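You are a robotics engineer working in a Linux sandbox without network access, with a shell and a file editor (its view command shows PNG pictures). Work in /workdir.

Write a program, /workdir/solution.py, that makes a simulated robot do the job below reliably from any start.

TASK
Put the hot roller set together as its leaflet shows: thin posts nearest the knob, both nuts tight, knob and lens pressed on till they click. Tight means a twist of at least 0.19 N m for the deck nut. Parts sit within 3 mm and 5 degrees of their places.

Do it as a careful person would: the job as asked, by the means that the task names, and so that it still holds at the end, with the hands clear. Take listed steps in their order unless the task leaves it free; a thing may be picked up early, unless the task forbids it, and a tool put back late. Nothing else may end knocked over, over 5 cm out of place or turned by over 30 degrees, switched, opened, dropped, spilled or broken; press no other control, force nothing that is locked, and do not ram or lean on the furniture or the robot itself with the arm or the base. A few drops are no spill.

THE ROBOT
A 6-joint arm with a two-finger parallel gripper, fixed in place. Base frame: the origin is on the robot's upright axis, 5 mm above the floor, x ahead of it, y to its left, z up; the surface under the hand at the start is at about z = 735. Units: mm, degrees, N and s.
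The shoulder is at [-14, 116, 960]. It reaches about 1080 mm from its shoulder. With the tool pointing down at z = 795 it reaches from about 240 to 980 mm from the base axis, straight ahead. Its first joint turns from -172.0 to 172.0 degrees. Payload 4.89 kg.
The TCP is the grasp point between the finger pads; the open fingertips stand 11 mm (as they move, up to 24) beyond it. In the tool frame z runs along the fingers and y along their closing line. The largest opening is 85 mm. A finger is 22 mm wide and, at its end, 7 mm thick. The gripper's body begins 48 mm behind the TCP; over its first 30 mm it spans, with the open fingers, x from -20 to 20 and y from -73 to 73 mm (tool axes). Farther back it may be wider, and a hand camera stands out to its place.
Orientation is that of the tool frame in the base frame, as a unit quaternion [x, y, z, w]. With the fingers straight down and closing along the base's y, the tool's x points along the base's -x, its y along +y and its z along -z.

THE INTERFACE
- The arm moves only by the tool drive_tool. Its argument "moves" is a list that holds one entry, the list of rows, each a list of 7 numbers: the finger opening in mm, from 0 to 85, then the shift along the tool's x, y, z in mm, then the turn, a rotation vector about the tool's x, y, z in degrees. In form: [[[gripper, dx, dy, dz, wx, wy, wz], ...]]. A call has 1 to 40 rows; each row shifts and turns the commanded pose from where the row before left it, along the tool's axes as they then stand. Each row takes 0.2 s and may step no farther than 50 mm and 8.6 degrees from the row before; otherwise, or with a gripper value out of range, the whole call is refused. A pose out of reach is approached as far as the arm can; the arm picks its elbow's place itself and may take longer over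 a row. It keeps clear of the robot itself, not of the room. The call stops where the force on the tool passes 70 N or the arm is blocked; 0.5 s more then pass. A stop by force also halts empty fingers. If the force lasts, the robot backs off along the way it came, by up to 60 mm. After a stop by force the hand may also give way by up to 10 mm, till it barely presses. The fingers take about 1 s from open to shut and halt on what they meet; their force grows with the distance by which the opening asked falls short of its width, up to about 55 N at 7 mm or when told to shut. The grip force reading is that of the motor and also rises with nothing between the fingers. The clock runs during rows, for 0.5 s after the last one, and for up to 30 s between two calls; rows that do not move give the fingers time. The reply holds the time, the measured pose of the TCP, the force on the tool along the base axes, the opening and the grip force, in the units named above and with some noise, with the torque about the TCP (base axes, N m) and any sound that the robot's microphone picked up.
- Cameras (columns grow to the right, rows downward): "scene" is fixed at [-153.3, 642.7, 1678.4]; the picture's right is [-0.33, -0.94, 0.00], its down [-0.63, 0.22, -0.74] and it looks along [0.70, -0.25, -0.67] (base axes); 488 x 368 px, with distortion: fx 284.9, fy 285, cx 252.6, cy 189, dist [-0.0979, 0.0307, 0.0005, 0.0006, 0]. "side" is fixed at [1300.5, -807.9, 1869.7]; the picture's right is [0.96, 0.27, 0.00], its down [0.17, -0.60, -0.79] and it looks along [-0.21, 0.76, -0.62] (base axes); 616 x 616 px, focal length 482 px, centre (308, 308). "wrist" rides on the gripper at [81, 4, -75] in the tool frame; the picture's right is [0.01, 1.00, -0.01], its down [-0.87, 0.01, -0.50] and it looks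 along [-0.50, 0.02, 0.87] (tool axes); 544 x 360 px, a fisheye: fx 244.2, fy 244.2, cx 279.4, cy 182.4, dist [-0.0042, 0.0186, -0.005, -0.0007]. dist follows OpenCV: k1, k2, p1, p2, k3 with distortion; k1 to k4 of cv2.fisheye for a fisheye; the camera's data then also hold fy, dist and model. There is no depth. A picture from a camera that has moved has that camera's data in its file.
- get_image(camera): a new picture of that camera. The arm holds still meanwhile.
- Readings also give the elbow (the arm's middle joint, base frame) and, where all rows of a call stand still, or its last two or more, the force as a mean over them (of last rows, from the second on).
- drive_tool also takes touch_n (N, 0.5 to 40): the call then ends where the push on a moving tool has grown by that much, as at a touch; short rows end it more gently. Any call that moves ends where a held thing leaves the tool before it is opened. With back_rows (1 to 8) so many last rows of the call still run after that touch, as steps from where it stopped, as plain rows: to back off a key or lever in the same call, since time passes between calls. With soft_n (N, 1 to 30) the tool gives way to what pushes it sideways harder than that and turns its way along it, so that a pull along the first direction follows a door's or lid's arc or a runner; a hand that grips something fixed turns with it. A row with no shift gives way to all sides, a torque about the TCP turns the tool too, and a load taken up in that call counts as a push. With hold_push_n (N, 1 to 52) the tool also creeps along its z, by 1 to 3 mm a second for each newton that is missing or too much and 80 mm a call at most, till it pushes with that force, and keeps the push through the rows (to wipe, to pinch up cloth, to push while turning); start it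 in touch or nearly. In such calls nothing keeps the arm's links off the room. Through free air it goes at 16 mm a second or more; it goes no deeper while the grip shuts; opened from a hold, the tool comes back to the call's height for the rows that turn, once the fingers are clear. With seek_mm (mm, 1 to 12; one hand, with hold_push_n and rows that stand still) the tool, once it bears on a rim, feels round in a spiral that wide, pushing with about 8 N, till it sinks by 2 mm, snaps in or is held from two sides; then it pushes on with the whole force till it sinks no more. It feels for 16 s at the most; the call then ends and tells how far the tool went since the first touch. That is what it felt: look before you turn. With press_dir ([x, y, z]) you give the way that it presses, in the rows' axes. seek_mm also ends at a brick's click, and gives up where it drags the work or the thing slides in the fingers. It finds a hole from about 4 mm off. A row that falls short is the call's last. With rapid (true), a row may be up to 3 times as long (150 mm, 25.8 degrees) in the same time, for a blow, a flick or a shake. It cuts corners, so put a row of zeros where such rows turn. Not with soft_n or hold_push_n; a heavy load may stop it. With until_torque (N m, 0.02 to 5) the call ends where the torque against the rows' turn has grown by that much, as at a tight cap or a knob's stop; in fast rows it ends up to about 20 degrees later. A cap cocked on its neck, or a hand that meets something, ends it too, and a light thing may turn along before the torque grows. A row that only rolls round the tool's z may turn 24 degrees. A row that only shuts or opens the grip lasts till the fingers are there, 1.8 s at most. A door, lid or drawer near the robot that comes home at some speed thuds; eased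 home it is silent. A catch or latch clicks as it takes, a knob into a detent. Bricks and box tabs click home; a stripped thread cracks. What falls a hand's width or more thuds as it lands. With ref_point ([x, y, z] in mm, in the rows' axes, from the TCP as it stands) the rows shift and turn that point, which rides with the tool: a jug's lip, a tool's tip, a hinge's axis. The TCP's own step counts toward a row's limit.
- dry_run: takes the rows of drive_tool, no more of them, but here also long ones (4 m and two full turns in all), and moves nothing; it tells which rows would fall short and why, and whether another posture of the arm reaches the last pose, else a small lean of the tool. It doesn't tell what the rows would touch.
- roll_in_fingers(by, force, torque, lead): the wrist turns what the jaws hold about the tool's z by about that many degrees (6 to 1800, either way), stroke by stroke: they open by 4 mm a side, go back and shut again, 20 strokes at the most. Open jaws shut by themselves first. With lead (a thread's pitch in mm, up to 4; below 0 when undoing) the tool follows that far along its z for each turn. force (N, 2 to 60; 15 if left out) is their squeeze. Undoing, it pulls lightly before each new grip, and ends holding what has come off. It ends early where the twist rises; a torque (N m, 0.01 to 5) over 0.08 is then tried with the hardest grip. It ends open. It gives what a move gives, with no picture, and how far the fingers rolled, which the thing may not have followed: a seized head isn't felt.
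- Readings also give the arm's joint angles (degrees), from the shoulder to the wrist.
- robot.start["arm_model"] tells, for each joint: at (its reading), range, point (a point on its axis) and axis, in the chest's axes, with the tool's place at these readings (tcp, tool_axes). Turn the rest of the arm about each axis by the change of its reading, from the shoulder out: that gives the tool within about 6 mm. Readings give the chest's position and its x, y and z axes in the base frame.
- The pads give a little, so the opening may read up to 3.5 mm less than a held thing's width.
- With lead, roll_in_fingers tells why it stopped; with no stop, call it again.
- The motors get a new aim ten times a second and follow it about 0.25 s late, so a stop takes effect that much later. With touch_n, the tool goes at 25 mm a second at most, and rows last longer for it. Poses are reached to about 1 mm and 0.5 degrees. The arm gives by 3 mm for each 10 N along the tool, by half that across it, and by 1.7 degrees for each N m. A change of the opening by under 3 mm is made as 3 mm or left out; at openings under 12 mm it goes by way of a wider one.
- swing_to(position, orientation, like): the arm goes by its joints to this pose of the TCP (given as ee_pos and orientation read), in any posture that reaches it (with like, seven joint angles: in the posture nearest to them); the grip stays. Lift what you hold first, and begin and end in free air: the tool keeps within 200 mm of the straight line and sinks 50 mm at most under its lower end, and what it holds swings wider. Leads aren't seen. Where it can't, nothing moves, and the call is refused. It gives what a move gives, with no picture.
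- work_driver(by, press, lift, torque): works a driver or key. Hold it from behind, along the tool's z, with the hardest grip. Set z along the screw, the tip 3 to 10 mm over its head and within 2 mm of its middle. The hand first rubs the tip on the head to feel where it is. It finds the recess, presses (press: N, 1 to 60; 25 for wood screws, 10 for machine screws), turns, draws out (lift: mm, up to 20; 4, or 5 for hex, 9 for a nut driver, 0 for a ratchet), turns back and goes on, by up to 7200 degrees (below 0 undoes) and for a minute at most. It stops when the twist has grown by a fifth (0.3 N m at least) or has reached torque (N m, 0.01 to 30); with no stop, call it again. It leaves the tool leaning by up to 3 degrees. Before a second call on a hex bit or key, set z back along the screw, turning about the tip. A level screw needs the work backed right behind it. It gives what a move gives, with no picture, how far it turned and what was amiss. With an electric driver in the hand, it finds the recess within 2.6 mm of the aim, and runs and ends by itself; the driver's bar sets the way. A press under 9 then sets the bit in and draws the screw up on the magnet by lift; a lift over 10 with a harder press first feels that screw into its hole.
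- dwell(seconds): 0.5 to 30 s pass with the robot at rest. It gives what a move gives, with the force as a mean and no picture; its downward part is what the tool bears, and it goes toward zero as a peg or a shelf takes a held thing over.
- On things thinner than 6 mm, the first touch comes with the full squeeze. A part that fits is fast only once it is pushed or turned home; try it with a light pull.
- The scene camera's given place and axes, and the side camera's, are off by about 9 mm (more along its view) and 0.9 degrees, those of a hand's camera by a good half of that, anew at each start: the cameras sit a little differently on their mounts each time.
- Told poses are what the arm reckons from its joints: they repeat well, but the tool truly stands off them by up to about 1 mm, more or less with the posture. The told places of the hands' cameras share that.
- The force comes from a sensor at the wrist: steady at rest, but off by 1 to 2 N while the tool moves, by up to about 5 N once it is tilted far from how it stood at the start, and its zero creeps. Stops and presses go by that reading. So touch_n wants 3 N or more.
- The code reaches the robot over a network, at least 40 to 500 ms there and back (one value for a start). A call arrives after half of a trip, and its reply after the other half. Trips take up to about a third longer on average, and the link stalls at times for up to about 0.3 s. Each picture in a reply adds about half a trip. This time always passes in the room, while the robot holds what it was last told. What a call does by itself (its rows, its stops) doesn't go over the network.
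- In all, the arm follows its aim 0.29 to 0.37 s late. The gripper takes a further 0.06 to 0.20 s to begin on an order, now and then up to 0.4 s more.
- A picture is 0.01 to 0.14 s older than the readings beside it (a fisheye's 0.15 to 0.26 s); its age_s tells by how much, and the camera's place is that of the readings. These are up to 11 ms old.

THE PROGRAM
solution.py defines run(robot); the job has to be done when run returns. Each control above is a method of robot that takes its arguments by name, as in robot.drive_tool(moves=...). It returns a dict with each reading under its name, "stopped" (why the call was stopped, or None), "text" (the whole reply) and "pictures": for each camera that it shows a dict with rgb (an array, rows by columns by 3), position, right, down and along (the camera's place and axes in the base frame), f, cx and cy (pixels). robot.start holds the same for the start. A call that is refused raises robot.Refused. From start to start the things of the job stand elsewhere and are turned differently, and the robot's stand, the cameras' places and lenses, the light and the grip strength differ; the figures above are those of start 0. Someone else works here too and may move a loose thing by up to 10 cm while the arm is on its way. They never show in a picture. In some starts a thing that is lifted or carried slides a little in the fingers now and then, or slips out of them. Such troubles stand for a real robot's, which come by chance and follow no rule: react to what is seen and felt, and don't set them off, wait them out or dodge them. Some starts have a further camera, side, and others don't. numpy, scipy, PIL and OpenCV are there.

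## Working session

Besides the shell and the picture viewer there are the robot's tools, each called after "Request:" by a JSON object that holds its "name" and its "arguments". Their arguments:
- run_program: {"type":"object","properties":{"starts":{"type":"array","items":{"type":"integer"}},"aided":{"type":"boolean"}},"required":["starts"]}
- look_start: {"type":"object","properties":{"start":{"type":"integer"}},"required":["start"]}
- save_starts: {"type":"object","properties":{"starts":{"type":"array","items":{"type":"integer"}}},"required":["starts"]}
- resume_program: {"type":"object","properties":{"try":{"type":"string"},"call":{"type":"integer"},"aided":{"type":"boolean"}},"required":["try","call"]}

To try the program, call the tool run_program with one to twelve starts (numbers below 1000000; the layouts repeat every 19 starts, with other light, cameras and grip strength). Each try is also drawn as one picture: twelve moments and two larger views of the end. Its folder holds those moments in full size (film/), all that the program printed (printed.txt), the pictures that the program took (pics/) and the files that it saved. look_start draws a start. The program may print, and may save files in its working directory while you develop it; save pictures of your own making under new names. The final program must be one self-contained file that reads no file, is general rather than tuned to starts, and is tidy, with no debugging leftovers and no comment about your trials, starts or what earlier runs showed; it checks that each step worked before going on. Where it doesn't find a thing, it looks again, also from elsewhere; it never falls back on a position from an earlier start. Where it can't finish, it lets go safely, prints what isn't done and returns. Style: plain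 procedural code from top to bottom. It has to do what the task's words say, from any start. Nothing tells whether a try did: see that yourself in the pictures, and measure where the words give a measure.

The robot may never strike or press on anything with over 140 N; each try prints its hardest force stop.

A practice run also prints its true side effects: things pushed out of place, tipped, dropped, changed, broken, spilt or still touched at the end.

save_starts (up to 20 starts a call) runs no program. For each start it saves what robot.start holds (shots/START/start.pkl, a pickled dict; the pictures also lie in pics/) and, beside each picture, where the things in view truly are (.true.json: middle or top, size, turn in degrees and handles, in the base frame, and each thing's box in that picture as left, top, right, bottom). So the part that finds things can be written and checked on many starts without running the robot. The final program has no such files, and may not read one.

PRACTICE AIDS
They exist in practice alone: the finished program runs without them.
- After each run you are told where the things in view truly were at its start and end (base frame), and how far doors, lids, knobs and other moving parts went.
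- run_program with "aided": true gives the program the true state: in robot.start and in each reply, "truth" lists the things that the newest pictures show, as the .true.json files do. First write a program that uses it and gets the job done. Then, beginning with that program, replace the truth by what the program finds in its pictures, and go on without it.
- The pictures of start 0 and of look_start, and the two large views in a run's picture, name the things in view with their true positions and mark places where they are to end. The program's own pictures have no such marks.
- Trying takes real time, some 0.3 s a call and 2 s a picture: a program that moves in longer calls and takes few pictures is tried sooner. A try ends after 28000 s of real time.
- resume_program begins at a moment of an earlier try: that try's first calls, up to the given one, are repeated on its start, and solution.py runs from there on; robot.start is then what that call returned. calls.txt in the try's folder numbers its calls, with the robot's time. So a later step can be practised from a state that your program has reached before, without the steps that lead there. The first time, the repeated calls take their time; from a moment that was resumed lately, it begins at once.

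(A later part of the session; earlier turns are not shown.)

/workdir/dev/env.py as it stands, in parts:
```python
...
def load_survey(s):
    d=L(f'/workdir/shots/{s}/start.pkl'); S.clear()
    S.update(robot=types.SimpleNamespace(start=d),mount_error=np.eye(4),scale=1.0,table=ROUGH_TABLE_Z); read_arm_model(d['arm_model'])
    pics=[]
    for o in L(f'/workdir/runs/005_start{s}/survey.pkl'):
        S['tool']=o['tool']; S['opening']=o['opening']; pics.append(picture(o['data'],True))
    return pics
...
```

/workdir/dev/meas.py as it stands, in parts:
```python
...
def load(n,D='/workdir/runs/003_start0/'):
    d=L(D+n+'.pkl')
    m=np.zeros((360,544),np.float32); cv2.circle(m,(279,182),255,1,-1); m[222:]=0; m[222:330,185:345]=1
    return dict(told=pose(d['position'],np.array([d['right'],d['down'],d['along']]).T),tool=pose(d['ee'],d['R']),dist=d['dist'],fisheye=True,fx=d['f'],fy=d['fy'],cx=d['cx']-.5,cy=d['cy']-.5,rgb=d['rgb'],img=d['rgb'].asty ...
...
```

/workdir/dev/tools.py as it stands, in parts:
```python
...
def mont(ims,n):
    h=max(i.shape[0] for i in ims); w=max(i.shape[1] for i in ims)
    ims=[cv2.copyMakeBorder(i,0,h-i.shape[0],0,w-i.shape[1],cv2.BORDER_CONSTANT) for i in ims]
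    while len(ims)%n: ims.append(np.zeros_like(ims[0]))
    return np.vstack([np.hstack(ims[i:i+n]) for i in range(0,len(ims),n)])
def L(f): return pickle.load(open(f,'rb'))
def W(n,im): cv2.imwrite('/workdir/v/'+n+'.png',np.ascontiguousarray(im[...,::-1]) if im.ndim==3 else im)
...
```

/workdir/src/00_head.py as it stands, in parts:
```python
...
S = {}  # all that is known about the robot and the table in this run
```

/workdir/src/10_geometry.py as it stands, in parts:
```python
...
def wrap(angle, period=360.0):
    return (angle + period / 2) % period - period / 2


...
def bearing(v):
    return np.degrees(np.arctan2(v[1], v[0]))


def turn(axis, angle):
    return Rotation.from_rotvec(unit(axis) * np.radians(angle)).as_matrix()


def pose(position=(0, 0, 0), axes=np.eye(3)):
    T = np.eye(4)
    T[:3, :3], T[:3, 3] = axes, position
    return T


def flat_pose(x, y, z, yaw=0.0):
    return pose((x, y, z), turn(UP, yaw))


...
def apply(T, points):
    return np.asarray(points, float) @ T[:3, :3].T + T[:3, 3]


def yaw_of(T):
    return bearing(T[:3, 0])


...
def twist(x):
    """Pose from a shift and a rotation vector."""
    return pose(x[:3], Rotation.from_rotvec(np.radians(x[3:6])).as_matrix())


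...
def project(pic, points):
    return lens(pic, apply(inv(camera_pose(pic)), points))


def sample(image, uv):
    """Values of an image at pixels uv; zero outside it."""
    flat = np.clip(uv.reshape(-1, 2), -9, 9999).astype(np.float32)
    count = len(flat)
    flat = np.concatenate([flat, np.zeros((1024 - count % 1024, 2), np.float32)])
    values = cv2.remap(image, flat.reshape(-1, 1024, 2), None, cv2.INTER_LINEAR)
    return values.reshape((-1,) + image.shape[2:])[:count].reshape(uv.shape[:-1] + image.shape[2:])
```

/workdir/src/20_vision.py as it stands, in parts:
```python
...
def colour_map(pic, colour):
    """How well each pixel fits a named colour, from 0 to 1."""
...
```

View /workdir/start0/pics/000_scene.png

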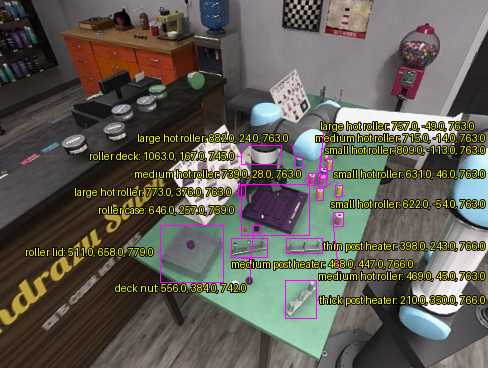

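View /workdir/start0/pics/000_side.png

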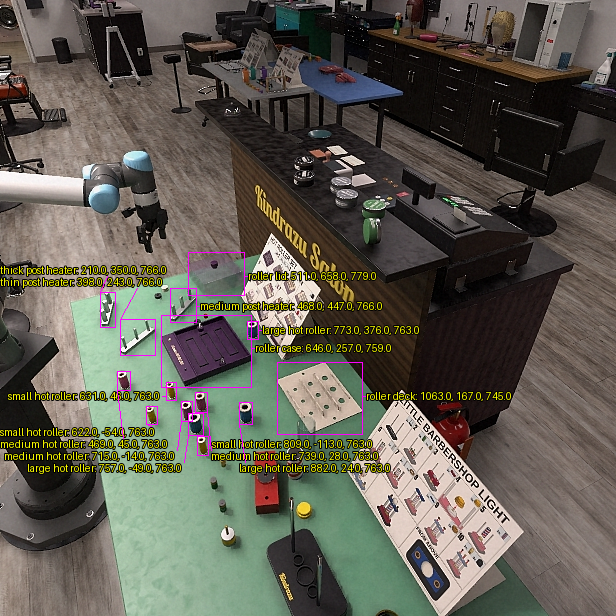

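```bash
cd /workdir && cat dev/tools.py && cat shots/0/pics/000_side.true.json | python3 -c "
import json,sys
d=json.load(sys.stdin)
print(d.keys())
for t in d['things']: print(t)
" && ls v runs/005_start0 runs/005_start0/pics && python3 dev/t1.py 0
```

```text
from base import *
def mont(ims,n):
    h=max(i.shape[0] for i in ims); w=max(i.shape[1] for i in ims)
    ims=[cv2.copyMakeBorder(i,0,h-i.shape[0],0,w-i.shape[1],cv2.BORDER_CONSTANT) for i in ims]
    while len(ims)%n: ims.append(np.zeros_like(ims[0]))
    return np.vstack([np.hstack(ims[i:i+n]) for i in range(0,len(ims),n)])
def L(f): return pickle.load(open(f,'rb'))
def W(n,im): cv2.imwrite('/workdir/v/'+n+'.png',np.ascontiguousarray(im[...,::-1]) if im.ndim==3 else im)
def up(im,s): return cv2.resize(im,None,fx=s,fy=s,interpolation=cv2.INTER_CUBIC)
def rect(p,c,a,b,w,h,res):
    X,Y=np.meshgrid(np.arange(-w/2,w/2,res),np.arange(-h/2,h/2,res))
    P=np.asarray(c,float)+X[...,None]*np.asarray(a)+Y[...,None]*np.asarray(b)
    uv=project(p,P).astype(np.float32)
    return cv2.remap(p['rgb'],uv[...,0],uv[...,1],cv2.INTER_CUBIC)
def fix(p,x):
    q=dict(p); A=cam_axes(p); q['position']=p['position']+x[:3]@A
    q['right'],q['down'],q['along']=Rot.from_rotvec(x[3:6],degrees=True).as_matrix().T@A
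    return q
def gam(im,g=0.7): return (255*(im/255.)**g).astype(np.uint8)
def grid(im,w,h,res,step=10):
    im=im.copy()
    for x in np.arange(-(w//2//step)*step,w/2,step):
        X=int(round((x+w/2)/res)); cv2.line(im,(X,0),(X,8),(255,255,0),1); cv2.putText(im,str(int(x)),(X-10,20),0,0.33,(255,255,0))
        for y in np.arange(-(h//2//step)*step,h/2,step):
            Y=int(round((y+h/2)/res)); im[Y:Y+1,X:X+1]=(0,255,255); cv2.putText(im,str(int(-y)),(0,Y+3),0,0.33,(255,255,0))
    return im
dict_keys(['time_s', 'things'])
{'name': 'roller case', 'centre': [646.0, 257.0, 759.0], 'size': [244.0, 230.0, 49.0], 'yaw': -45.0, 'tilt': 0, 'foot_top_z': [735.0, 783.0], 'box': [161, 315, 251, 387]}
{'name': 'thin post heater', 'centre': [398.0, 243.0, 766.0], 'size': [141.0, 23.0, 62.0], 'yaw': 74.0, 'tilt': 0, 'foot_top_z': [735.0, 797.0], 'box': [120, 319, 155, 355]}
{'name': 'small hot roller', 'centre': [622.0, -54.0, 763.0], 'size': [21.0, 21.0, 57.0], 'yaw': 115.0, 'tilt': 0, 'foot_top_z': [735.0, 791.0], 'box': [146, 406, 157, 424]}
{'name': 'small hot roller', 'centre': [809.0, -113.0, 763.0], 'size': [21.0, 21.0, 57.0], 'yaw': 76.0, 'tilt': 0, 'foot_top_z': [735.0, 791.0], 'box': [197, 436, 208, 455]}
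{'name': 'small hot roller', 'centre': [631.0, 46.0, 763.0], 'size': [21.0, 21.0, 57.0], 'yaw': 60.0, 'tilt': 0, 'foot_top_z': [735.0, 791.0], 'box': [166, 382, 176, 400]}
{'name': 'medium post heater', 'centre': [468.0, 447.0, 766.0], 'size': [141.0, 23.0, 62.0], 'yaw': 83.0, 'tilt': 0, 'foot_top_z': [735.0, 797.0], 'box': [170, 288, 196, 322]}
{'name': 'medium hot roller', 'centre': [469.0, 45.0, 763.0], 'size': [27.0, 27.0, 57.0], 'yaw': 85.0, 'tilt': 0, 'foot_top_z': [735.0, 791.0], 'box': [117, 371, 130, 390]}
{'name': 'medium hot roller', 'centre': [715.0, -14.0, 763.0], 'size': [27.0, 27.0, 57.0], 'yaw': 11.0, 'tilt': 0, 'foot_top_z': [735.0, 791.0], 'box': [181, 401, 192, 421]}
{'name': 'medium hot roller', 'centre': [739.0, 28.0, 763.0], 'size': [27.0, 27.0, 57.0], 'yaw': -63.0, 'tilt': 0, 'foot_top_z': [735.0, 791.0], 'box': [195, 392, 207, 412]}
{'name': 'thick post heater', 'centre': [210.0, 350.0, 766.0], 'size': [141.0, 23.0, 62.0], 'yaw': 114.0, 'tilt': 0, 'foot_top_z': [735.0, 797.0], 'box': [100, 292, 115, 327]}
{'name': 'large hot roller', 'centre': [773.0, 376.0, 763.0], 'size': [33.0, 33.0, 57.0], 'yaw': -165.0, 'tilt': 0, 'foot_top_z': [735.0, 791.0], 'box': [247, 321, 258, 339]}
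{'name': 'large hot roller', 'centre': [882.0, 24.0, 763.0], 'size': [33.0, 33.0, 57.0], 'yaw': 118.0, 'tilt': 0, 'foot_top_z': [735.0, 791.0], 'box': [239, 402, 252, 424]}
{'name': 'large hot roller', 'centre': [757.0, -49.0, 763.0], 'size': [33.0, 33.0, 57.0], 'yaw': -156.0, 'tilt': 0, 'foot_top_z': [735.0, 791.0], 'box': [188, 413, 203, 435]}
{'name': 'roller deck', 'centre': [1063.0, 167.0, 745.0], 'size': [232.0, 176.0, 21.0], 'yaw': -47.0, 'tilt': 0, 'foot_top_z': [735.0, 756.0], 'box': [277, 362, 362, 434]}
{'name': 'roller lid', 'centre': [511.0, 658.0, 779.0], 'size': [168.0, 168.0, 90.0], 'yaw': -42.0, 'tilt': 0, 'foot_top_z': [735.0, 824.0], 'box': [188, 252, 244, 295]}
{'name': 'deck nut', 'centre': [556.0, 384.0, 742.0], 'size': [26.0, 26.0, 15.0], 'yaw': 26.0, 'tilt': 0, 'foot_top_z': [735.0, 749.0]}
runs/005_start0:
calls.txt
film
film.png
pics
printed.txt
solution.py
survey.pkl

runs/005_start0/pics:
000_scene.json
000_scene.png
000_side.json
000_side.png
000_wrist.json
000_wrist.png
003_wrist.json
003_wrist.png
006_wrist.json
006_wrist.png
008_wrist.json
008_wrist.png
011_wrist.json
011_wrist.png
013_wrist.json
013_wrist.png
016_wrist.json
016_wrist.png
018_wrist.json
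018_wrist.png
021_wrist.json
021_wrist.png
025_wrist.json
025_wrist.png
027_wrist.json
027_wrist.png
030_wrist.json
030_wrist.png
033_wrist.json
033_wrist.png
035_wrist.json
035_wrist.png

v:
a.png
b.png
o1.txt
o2.txt
scene0.png
scene1.png
wrist0.png
wrist1.png
0 agree 0.81 scale*250 243.7 244.0 err [0.82 0.21 0.8 ] 0.4 z 735.4 735.0 [ 2.37 -0.69  6.05  0.1   0.01  0.06] [0.98 1.01 1.01] [ 0.26 -0.09] t 2.1
   thin heater 0.75 e[ 0.2  -0.17]0.3 | 0.75 e[0.93 0.18]0.2 | 0.68 e[ 0.26 -0.42]0.0 t 2.8
   deck 0.84 e[1.42 0.28]-0.4 t 1.2
   lid 0.60 e[-0.55 -1.01]0.4 t 1.5
   nut 0.74 @[339 490] | 0.74 e[ 1.   -0.28] | 0.37 @[461 389] t 0.6
   knob 0.75 @[341 542] t 0.5
   lens 0.70 @[568 429] t 0.5
   small roller 0.73 e[ 0.67 -0.1 ] | 0.72 e[-0.16  0.3 ] | 0.69 e[0.58 0.51] t 0.5
   medium roller 0.74 e[0.1  0.01] | 0.72 e[ 0.82 -0.17] t 0.5
   large roller 0.72 e[ 0.5  -0.58] | 0.69 e[0.56 0.35] | 0.69 e[ 0.61 -0.31] | 0.34 @[1070 -106] t 0.3
```

```bash
cd /workdir && cat > /tmp/a.py <<'E'
exec(open('/workdir/dev/env.py').read())
pics=load_survey(0)
W('a',mont([p['rgb'] for p in pics[:12]],3))
ims=[L(f'/workdir/shots/{s}/start.pkl')['pictures']['scene']['rgb'] for s in range(19)]
W('b',mont([i[40:,100:] for i in ims],5))
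E
python3 /tmp/a.py
```

```text
(no output)
```

View /workdir/v/a.png

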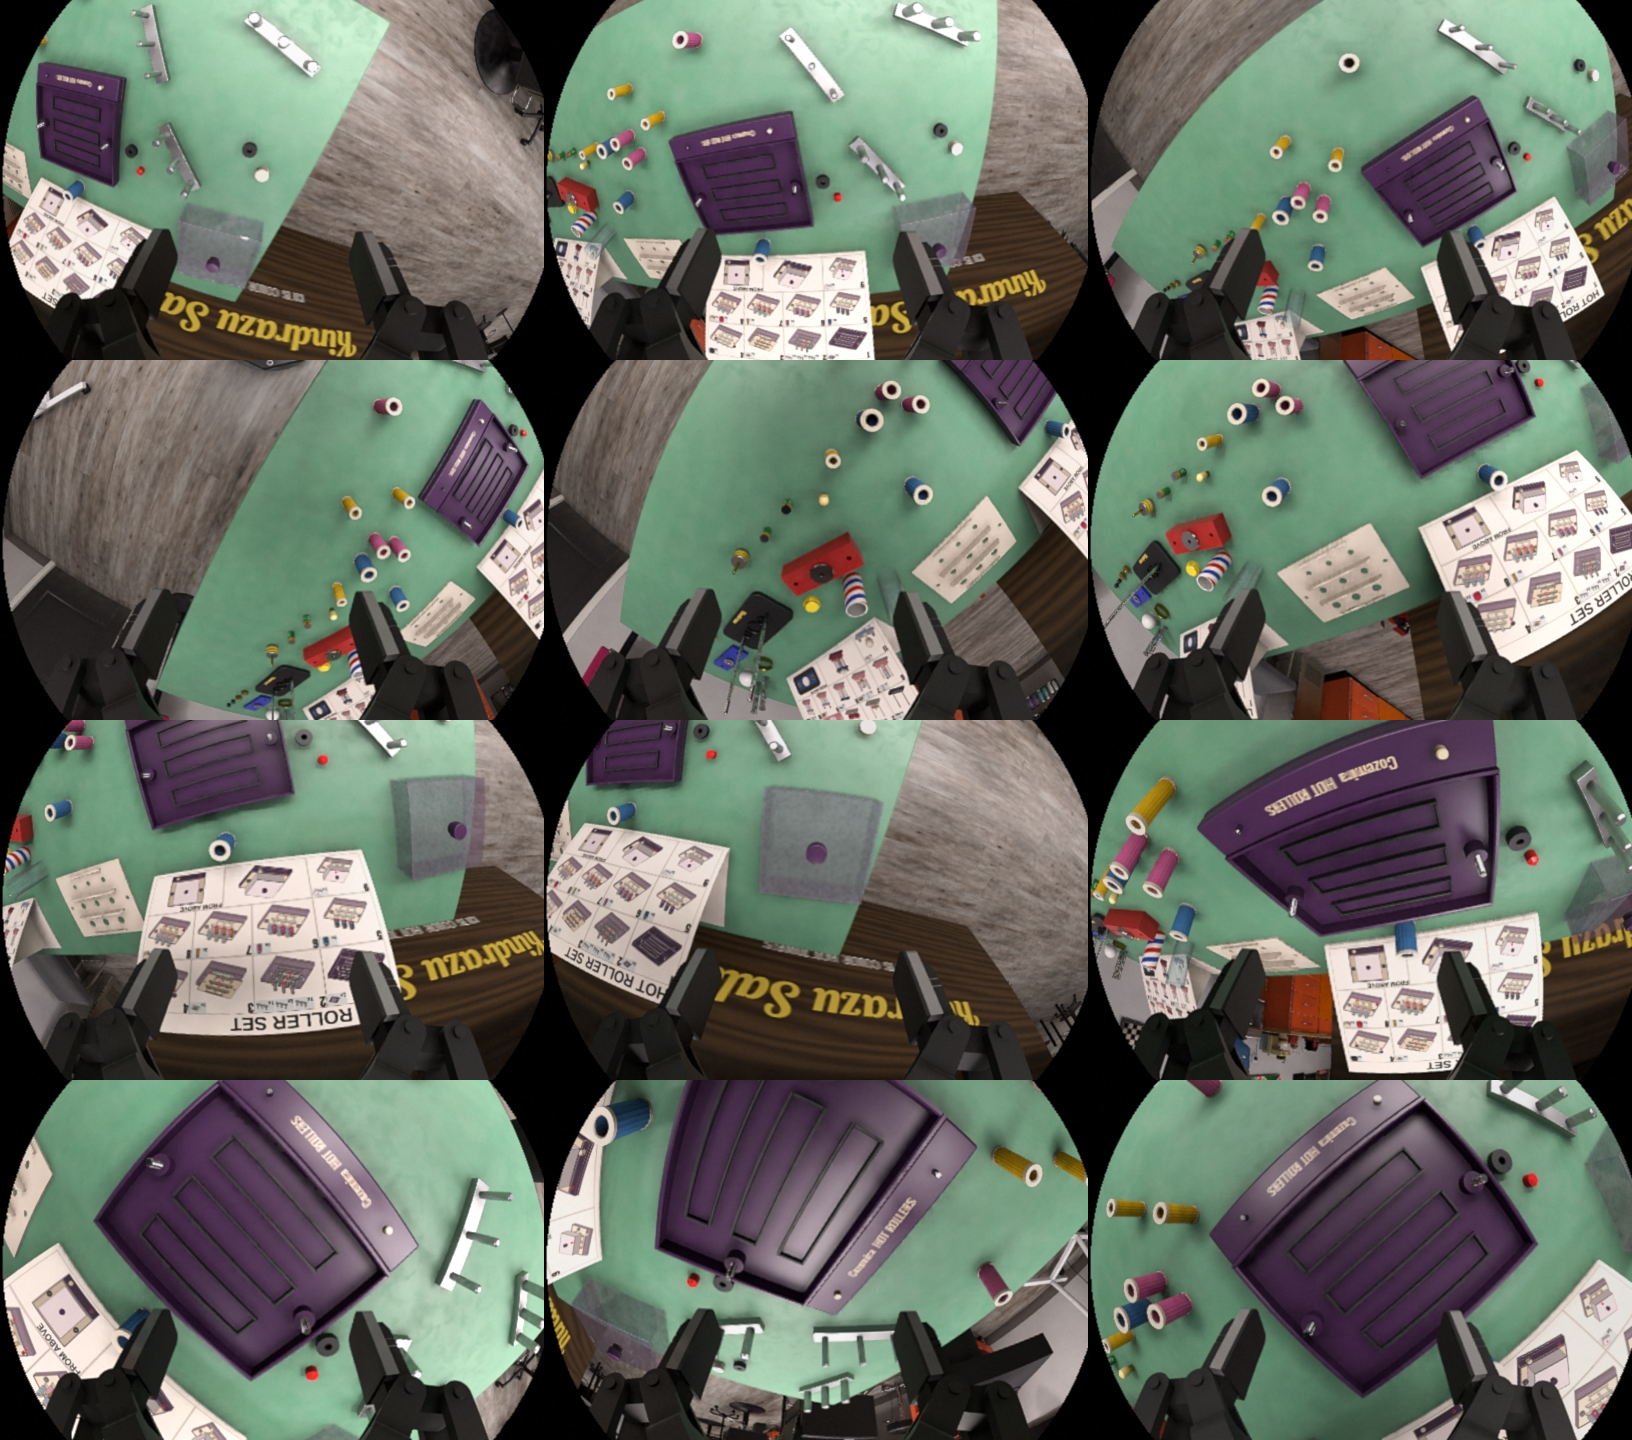

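View /workdir/v/b.png

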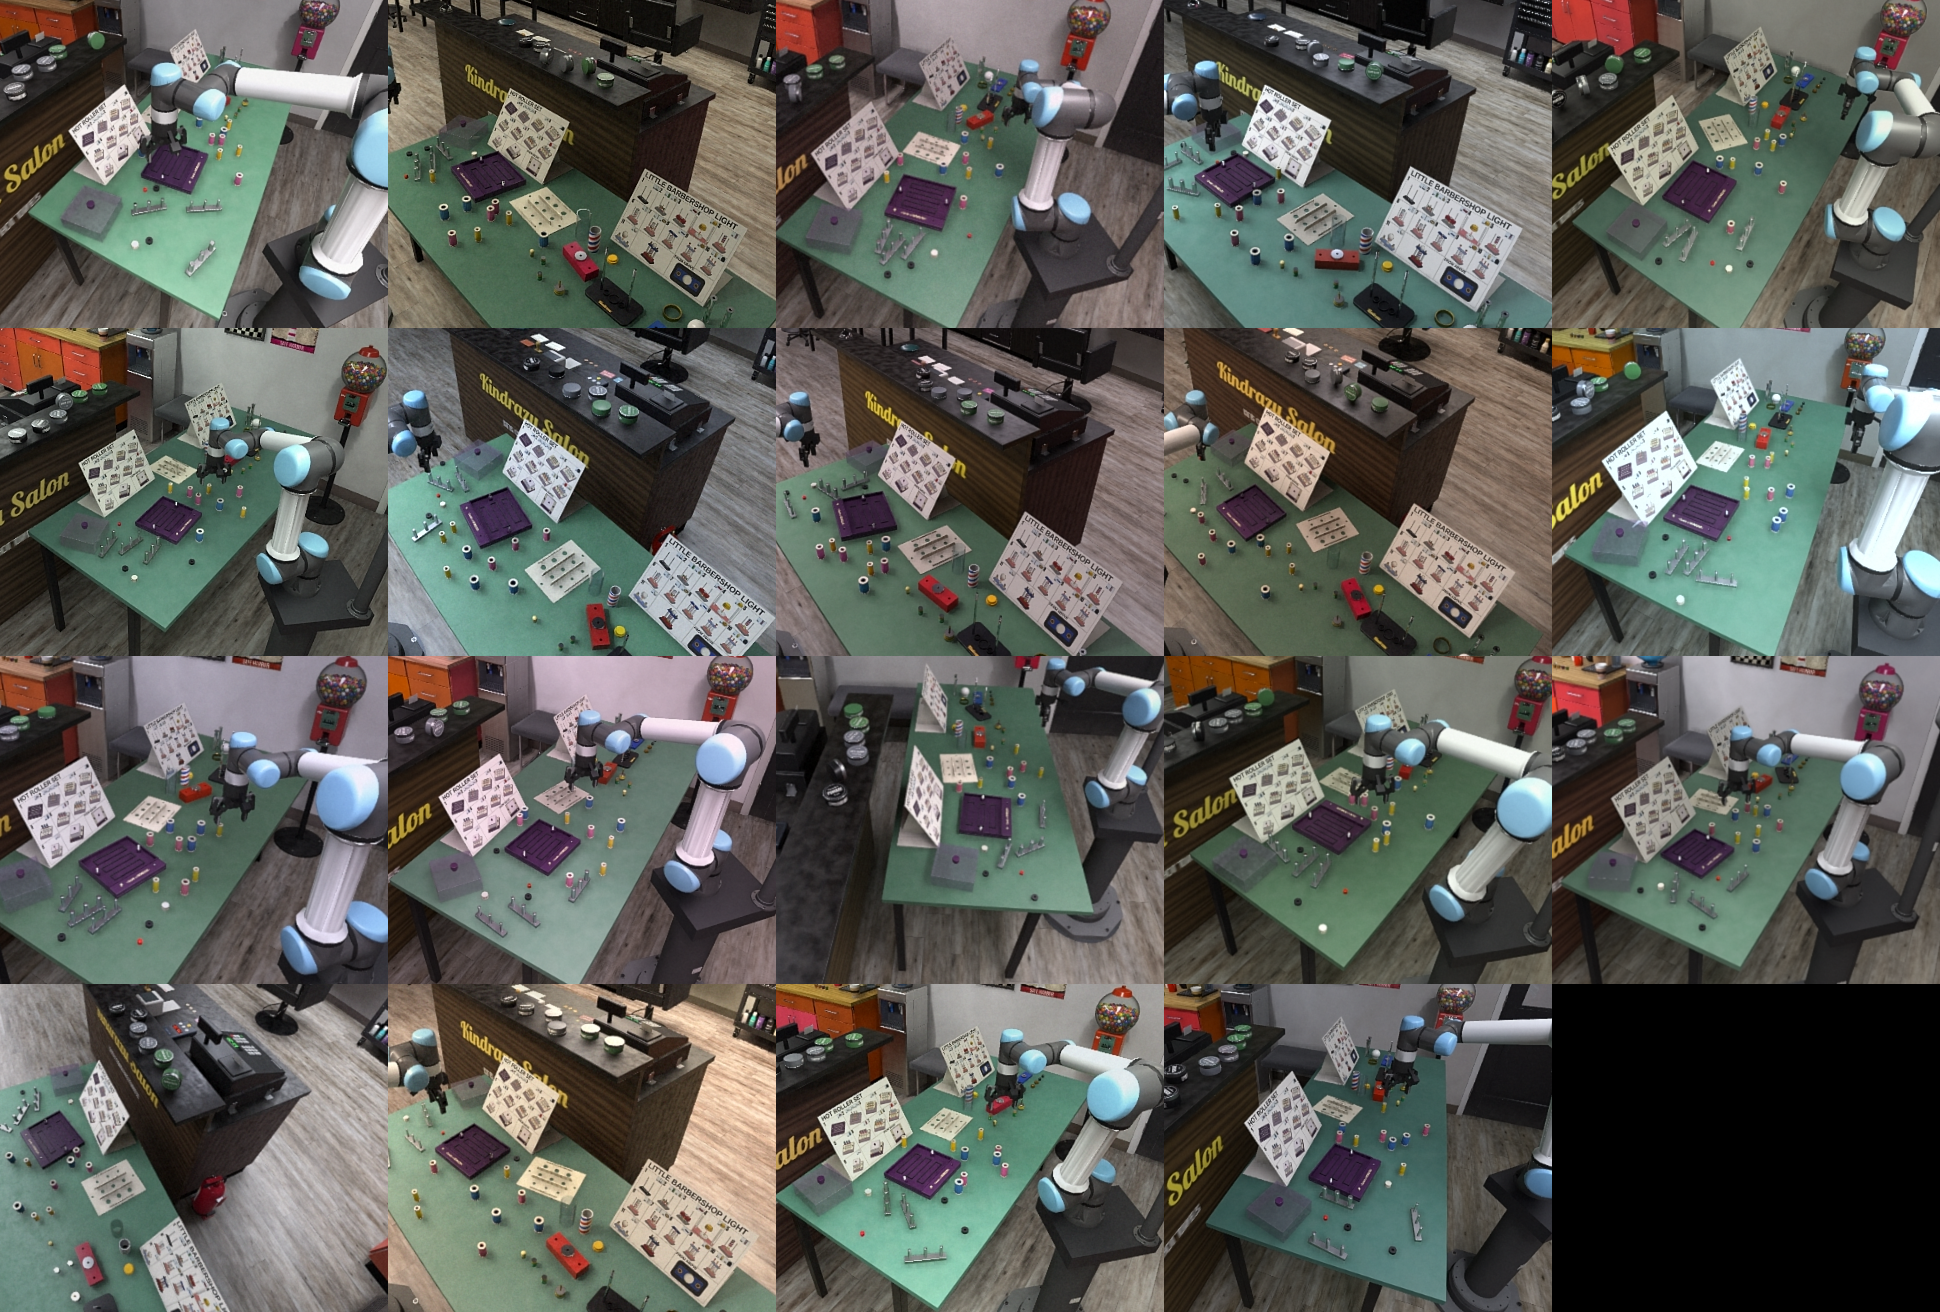

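```bash
cd /workdir && cat dev/ex3.py && cut -c1-170 runs/004_start0/printed.txt | head -90; cat runs/005_start0/pics/003_wrist.json; head -12 runs/005_start0/calls.txt | cut -c1-200
```

```text
def run(robot):
    init(robot)
    log=[]
    rng=np.random.default_rng(0)
    def do(rows,tag,**kw):
        rows=[[85.]+[float(x) for x in r] for r in rows]
        r=upd(robot.drive_tool(moves=[rows],**kw))
        log.append(dict(rows=rows,tag=tag,p=G.p,q=r['orientation'],j=r['joint angles'],t=r['clock'],st=r['stopped']))
    Z=[0]*6
    log.append(dict(rows=[],tag='start',p=G.p,q=robot.start['orientation'],j=robot.start['joint angles'],t=0,st=None))
    do([[-25,-25,18,0,0,0]]*8+[Z]*2,'long')
    for ax in (0,1,2):
        for i in range(12):
            r=[0]*6; r[ax]=0.25; do([r,Z],f'creep{ax}')
        for i in range(8):
            r=[0]*6; r[ax]=-0.25; do([r,Z],f'creepb{ax}')
    for i in range(10): do([[0,0,0,0,0,0.15],Z],'creep5')
    for i in range(10):
        r=np.r_[rng.normal(size=3)*6,rng.normal(size=3)*2]; do([r,Z,Z],'jump'); do([-r,Z,Z],'jumpb')
    for i in range(6):
        r=np.r_[rng.normal(size=3)*1,0,0,0]; do([r]*10+[Z,Z],'slow'); do([-r]*10+[Z,Z],'slowb')
    for i in range(12): do([[0,0,2,0,0,0],Z],'down')
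    pickle.dump(log,open('log.pkl','wb'))
{"position": [227.5, 360.4, 1149.4], "right": [-0.9086, 0.4175, 0.0055], "down": [0.364, 0.7854, 0.5006], "along": [0.2047, 0.4569, -0.8656], "f": 244.2, "cx": 279.4, "cy": 182.4, "fy": 244.2, "dist": [-0.0042, 0.0186, -0.005, -0.0007], "model": "fisheye", "age_s": 0.195}1 1.6 s drive_tool
2 4.5 s drive_tool
3 4.6 s get_image
4 7.2 s drive_tool
5 7.2 s get_image
6 9.8 s drive_tool
7 9.9 s get_image
8 12.5 s drive_tool
9 12.6 s get_image
10 15.4 s drive_tool
11 15.4 s get_image
12 18.2 s drive_tool
```

```bash
cd /workdir && cat > /tmp/a.py <<'E'
exec(open('/workdir/dev/env.py').read())
log=L('/workdir/runs/004_start0/log.pkl')
A=pose(log[0]['p'],Rotation.from_quat(log[0]['q']).as_matrix())
for l in log[1:]:
    for r in l['rows']: A=A@twist(np.array(r[1:]))
    M=pose(l['p'],Rotation.from_quat(l['q']).as_matrix())
    if l['tag'] in('creep0','creep5','slow','slowb','down','jump'): print(l['tag'],A[:3,3],M[:3,3],M[:3,3]-A[:3,3],np.degrees(Rotation.from_matrix(M[:3,:3]@A[:3,:3].T).as_rotvec()))
E
python3 /tmp/a.py
```

```text
creep0 [643.15 204.4  905.1 ] [644.3 204.7 904.9] [ 1.15  0.3  -0.2 ] [0. 0. 0.]
creep0 [642.9 204.4 905.1] [643.4 204.9 905.1] [0.5 0.5 0. ] [0. 0. 0.]
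creep0 [642.65 204.4  905.1 ] [643.4 204.9 905. ] [ 0.75  0.5  -0.1 ] [0. 0. 0.]
creep0 [642.4 204.4 905.1] [643.4 204.8 905. ] [ 1.   0.4 -0.1] [0. 0. 0.]
creep0 [642.15 204.4  905.1 ] [643.4 204.8 905. ] [ 1.25  0.4  -0.1 ] [0. 0. 0.]
creep0 [641.9 204.4 905.1] [642.3 205.3 904.9] [ 0.4  0.9 -0.2] [0. 0. 0.]
creep0 [641.65 204.4  905.1 ] [642.4 205.3 904.9] [ 0.75  0.9  -0.2 ] [0. 0. 0.]
creep0 [641.4 204.4 905.1] [642.4 205.3 904.9] [ 1.   0.9 -0.2] [0. 0. 0.]
creep0 [641.15 204.4  905.1 ] [642.4 205.3 904.9] [ 1.25  0.9  -0.2 ] [0. 0. 0.]
creep0 [640.9  204.41 905.1 ] [642.3 205.3 904.9] [ 1.4   0.89 -0.2 ] [0. 0. 0.]
creep0 [640.65 204.41 905.1 ] [641.5 204.7 904.8] [ 0.85  0.29 -0.3 ] [0. 0. 0.]
creep0 [640.4  204.41 905.1 ] [641.5 204.7 904.8] [ 1.1   0.29 -0.3 ] [0. 0. 0.]
creep5 [642.4 205.4 904.1] [643.  206.1 903.9] [ 0.6  0.7 -0.2] [0.   0.   0.15]
creep5 [642.4 205.4 904.1] [643.  206.1 903.9] [ 0.6  0.7 -0.2] [0.  0.  0.3]
creep5 [642.4 205.4 904.1] [643.  206.1 903.9] [ 0.6  0.7 -0.2] [ 0.    0.   -0.01]
creep5 [642.4 205.4 904.1] [643.  206.1 903.9] [ 0.6  0.7 -0.2] [0.   0.   0.14]
creep5 [642.4 205.4 904.1] [643.  206.1 903.9] [ 0.6  0.7 -0.2] [0.   0.   0.29]
creep5 [642.4 205.4 904.1] [643.  206.1 903.9] [ 0.6  0.7 -0.2] [ 0.    0.   -0.13]
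creep5 [642.4 205.4 904.1] [643.  206.1 903.9] [ 0.6  0.7 -0.2] [0.   0.   0.02]
creep5 [642.4 205.4 904.1] [643.  206.1 903.9] [ 0.6  0.7 -0.2] [0.   0.   0.17]
creep5 [642.4 205.4 904.1] [643.  206.2 903.9] [ 0.6  0.8 -0.2] [ 0.    0.   -0.14]
creep5 [642.4 205.4 904.1] [643.  206.2 903.9] [ 0.6  0.8 -0.2] [0.   0.   0.01]
jump [641.63 204.63 900.26] [642.5 205.1 900.7] [0.87 0.47 0.44] [-0.12  0.04  0.27]
jump [634.68 211.31 908.33] [635.2 211.7 908.5] [0.52 0.39 0.17] [0.01 0.02 0.09]
jump [656.34 203.88 911.51] [657.2 204.5 911.6] [0.86 0.62 0.09] [ 0.16  0.19 -0.16]
jump [640.27 211.94 904.58] [640.5 212.  905.2] [0.23 0.06 0.62] [ 0.11 -0.09 -0.09]
jump [637.09 206.28 908.62] [637.6 206.5 909.1] [0.51 0.22 0.48] [-0.12 -0.21  0.22]
jump [648.58 204.24 905.19] [648.7 204.3 905.8] [0.12 0.06 0.61] [ 0.16 -0.1   0.03]
jump [646.47 204.83 899.55] [647.2 205.2 900.1] [0.73 0.37 0.55] [ 0.04 -0.17 -0.17]
jump [634.5  211.09 902.44] [635.5 211.1 902.7] [1.   0.01 0.26] [ 0.13  0.07 -0.2 ]
jump [631.57 213.82 901.42] [632.2 214.4 901.8] [0.63 0.58 0.38] [ 0.1  -0.08  0.17]
jump [649.75 207.45 900.65] [650.2 208.3 901. ] [0.45 0.85 0.35] [-0.07 -0.06  0.06]
slow [645.94 193.37 885.57] [645.9 193.5 886. ] [-0.04  0.13  0.43] [ 0.11 -0.12  0.01]
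slowb [641.91 205.18 902.97] [642.6 205.4 903.4] [0.69 0.22 0.43] [ 0.11 -0.23  0.01]
slow [646.96 208.33 905.55] [647.9 208.  905.4] [ 0.94 -0.33 -0.15] [ 0.11 -0.23  0.01]
slowb [641.91 205.18 902.97] [643.  205.5 903.3] [1.09 0.32 0.33] [ 0.11 -0.23  0.01]
slow [626.45 218.83 896.63] [627.  218.8 897. ] [ 0.55 -0.03  0.37] [ 0.11 -0.23  0.01]
slowb [641.91 205.18 902.97] [642.7 205.8 902.8] [ 0.79  0.62 -0.17] [ 0.11 -0.12 -0.1 ]
slow [663.95 205.08 896.13] [664.6 205.9 896. ] [ 0.65  0.82 -0.13] [ 0.11 -0.12  0.01]
slowb [641.91 205.18 902.97] [643.2 205.8 903. ] [1.29 0.62 0.03] [ 0.11 -0.23  0.01]
slow [631.7  199.29 884.75] [632.5 199.6 884.7] [ 0.8   0.31 -0.05] [ 0.11 -0.23  0.01]
slowb [641.91 205.18 902.97] [642.2 205.1 903. ] [ 0.29 -0.08  0.03] [ 0.11 -0.12 -0.1 ]
slow [654.92 198.2  893.62] [655.1 197.9 894. ] [ 0.18 -0.3   0.38] [ 0.11 -0.23 -0.1 ]
slowb [641.91 205.18 902.97] [642.2 205.5 902.9] [ 0.29  0.32 -0.07] [ 0.11 -0.23  0.01]
down [641.91 205.18 900.97] [642.1 205.4 900.8] [ 0.19  0.22 -0.17] [ 0.11 -0.12  0.01]
down [641.91 205.18 898.97] [642.3 205.3 898.7] [ 0.39  0.12 -0.27] [ 0.11 -0.12  0.01]
down [641.91 205.18 896.97] [642.1 205.5 896.8] [ 0.19  0.32 -0.17] [ 0.11 -0.23  0.01]
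down [641.91 205.18 894.97] [642.2 205.4 895.3] [0.29 0.22 0.33] [ 0.11 -0.23  0.01]
down [641.91 205.18 892.97] [642.5 205.3 893.3] [0.59 0.12 0.33] [ 0.11 -0.23  0.01]
down [641.91 205.18 890.97] [642.2 205.5 891. ] [0.29 0.32 0.03] [ 0.11 -0.23  0.01]
down [641.91 205.18 888.97] [642.4 205.3 889. ] [0.49 0.12 0.03] [ 0.11 -0.12  0.01]
down [641.91 205.18 886.97] [642.4 205.5 887. ] [0.49 0.32 0.03] [ 0.11 -0.12  0.01]
down [641.91 205.18 884.97] [642.1 205.5 884.9] [ 0.19  0.32 -0.07] [ 0.11 -0.12  0.01]
down [641.91 205.18 882.97] [642.2 205.5 882.9] [ 0.29  0.32 -0.07] [ 0.11 -0.12  0.01]
down [641.91 205.18 880.97] [642.1 205.4 881. ] [0.19 0.22 0.03] [ 0.11 -0.23  0.01]
down [641.91 205.18 878.97] [642.2 205.3 878.8] [ 0.29  0.12 -0.17] [ 0.11 -0.23  0.01]
```

```bash
cd /workdir && cat > /tmp/a.py <<'E'
exec(open('/workdir/dev/env.py').read())
from scipy.optimize import minimize
ims=[];sheets=[]
for s in [0,1,2,5,9,10]:
    pics=load_survey(s); S.update(L(f'/workdir/dev/S{s}.pkl'))
    C=S['case']
    for p in pics: p['soft']=cv2.GaussianBlur(colour_map(p,'light'),(0,0),1.0)
    def frame(x): return C@flat_pose(x[0],x[1],0,x[2])@pose((0,0,0),turn((1,0,0),x[3]))
    def score(x,d):
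        w,h=x[4],x[5]; t=np.linspace(.03,.97,25); P=[];N=[]
        for a,b,n in [((-w,0),(w,0),(0,-1)),((-w,h),(w,h),(0,1)),((-w,0),(-w,h),(-1,0)),((w,0),(w,h),(1,0))]:
            P.append(np.outer(1-t,a)+np.outer(t,b)); N.append(np.tile(n,(25,1)))
        P=np.c_[np.vstack(P),np.zeros(100)];N=np.c_[np.vstack(N),np.zeros(100)];T=frame(x);tot=0
        for p in pics:
            for dd in (d,d/2):
                a=project(p,apply(T,P-dd*N));b=project(p,apply(T,P+dd*N));f=sample(p['free'],a)*sample(p['free'],b)
                tot+=(f*(sample(p['soft'],a)-sample(p['soft'],b))).sum()
        return -tot
    best=min(((score([x,y,a,68,202,295],20),x,y,a) for x in range(-150,151,30) for y in range(120,300,25) for a in range(-40,41,8)))
    x=np.array([*best[1:],68,202,295.])
    for d in (14,8,4): x=minimize(score,x,args=(d,),method='Powell',options=dict(xtol=.1,ftol=1e-3)).x
    print(s,'scale %.3f'%S['scale'],x,score(x,4),'rel bearing',wrap(yaw_of(frame(x))+90-bearing(C[:3,3]-S['shoulder'])))
    T=frame(x); X,Y=np.meshgrid(np.arange(-215,215,.8),np.arange(310,-10,-.8)); P=apply(T,np.stack([X,Y,0*X],-1))
    p=max(pics,key=lambda p:sample(p['free'],project(p,P[::9,::9])).mean()/np.linalg.norm(p['told'][:3,3]-P[200,270]))
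    sheets.append(sample(p['rgb'],project(p,P)))
W('a',mont(sheets,3))
E
time python3 /tmp/a.py
```

```text
0 scale 0.975 [-28.18 197.93  -4.06  61.46 198.88 285.24] -632.7937 rel bearing 16.98145132612015
1 scale 1.056 [-43.09 133.24   8.16  61.09 213.35 260.2 ] -594.07184 rel bearing 16.085106033178704
2 scale 1.001 [-156.45  244.28    1.66   66.32  206.31  292.73] -109.98895 rel bearing -79.09159613780764
5 scale 0.942 [ 47.08 235.11  -3.34  61.96 201.6  245.37] -571.23773 rel bearing 2.32158969326386
9 scale 0.942 [ 13.1  270.78  -0.97  59.21 199.96 258.75] -122.0779 rel bearing -76.65244034925291
10 scale 0.956 [ -9.57 203.77  14.86  64.11 208.05  47.38] -710.1313 rel bearing 5.046472626132044
real	0m30.640s
user	0m29.959s
sys	0m0.312s
```

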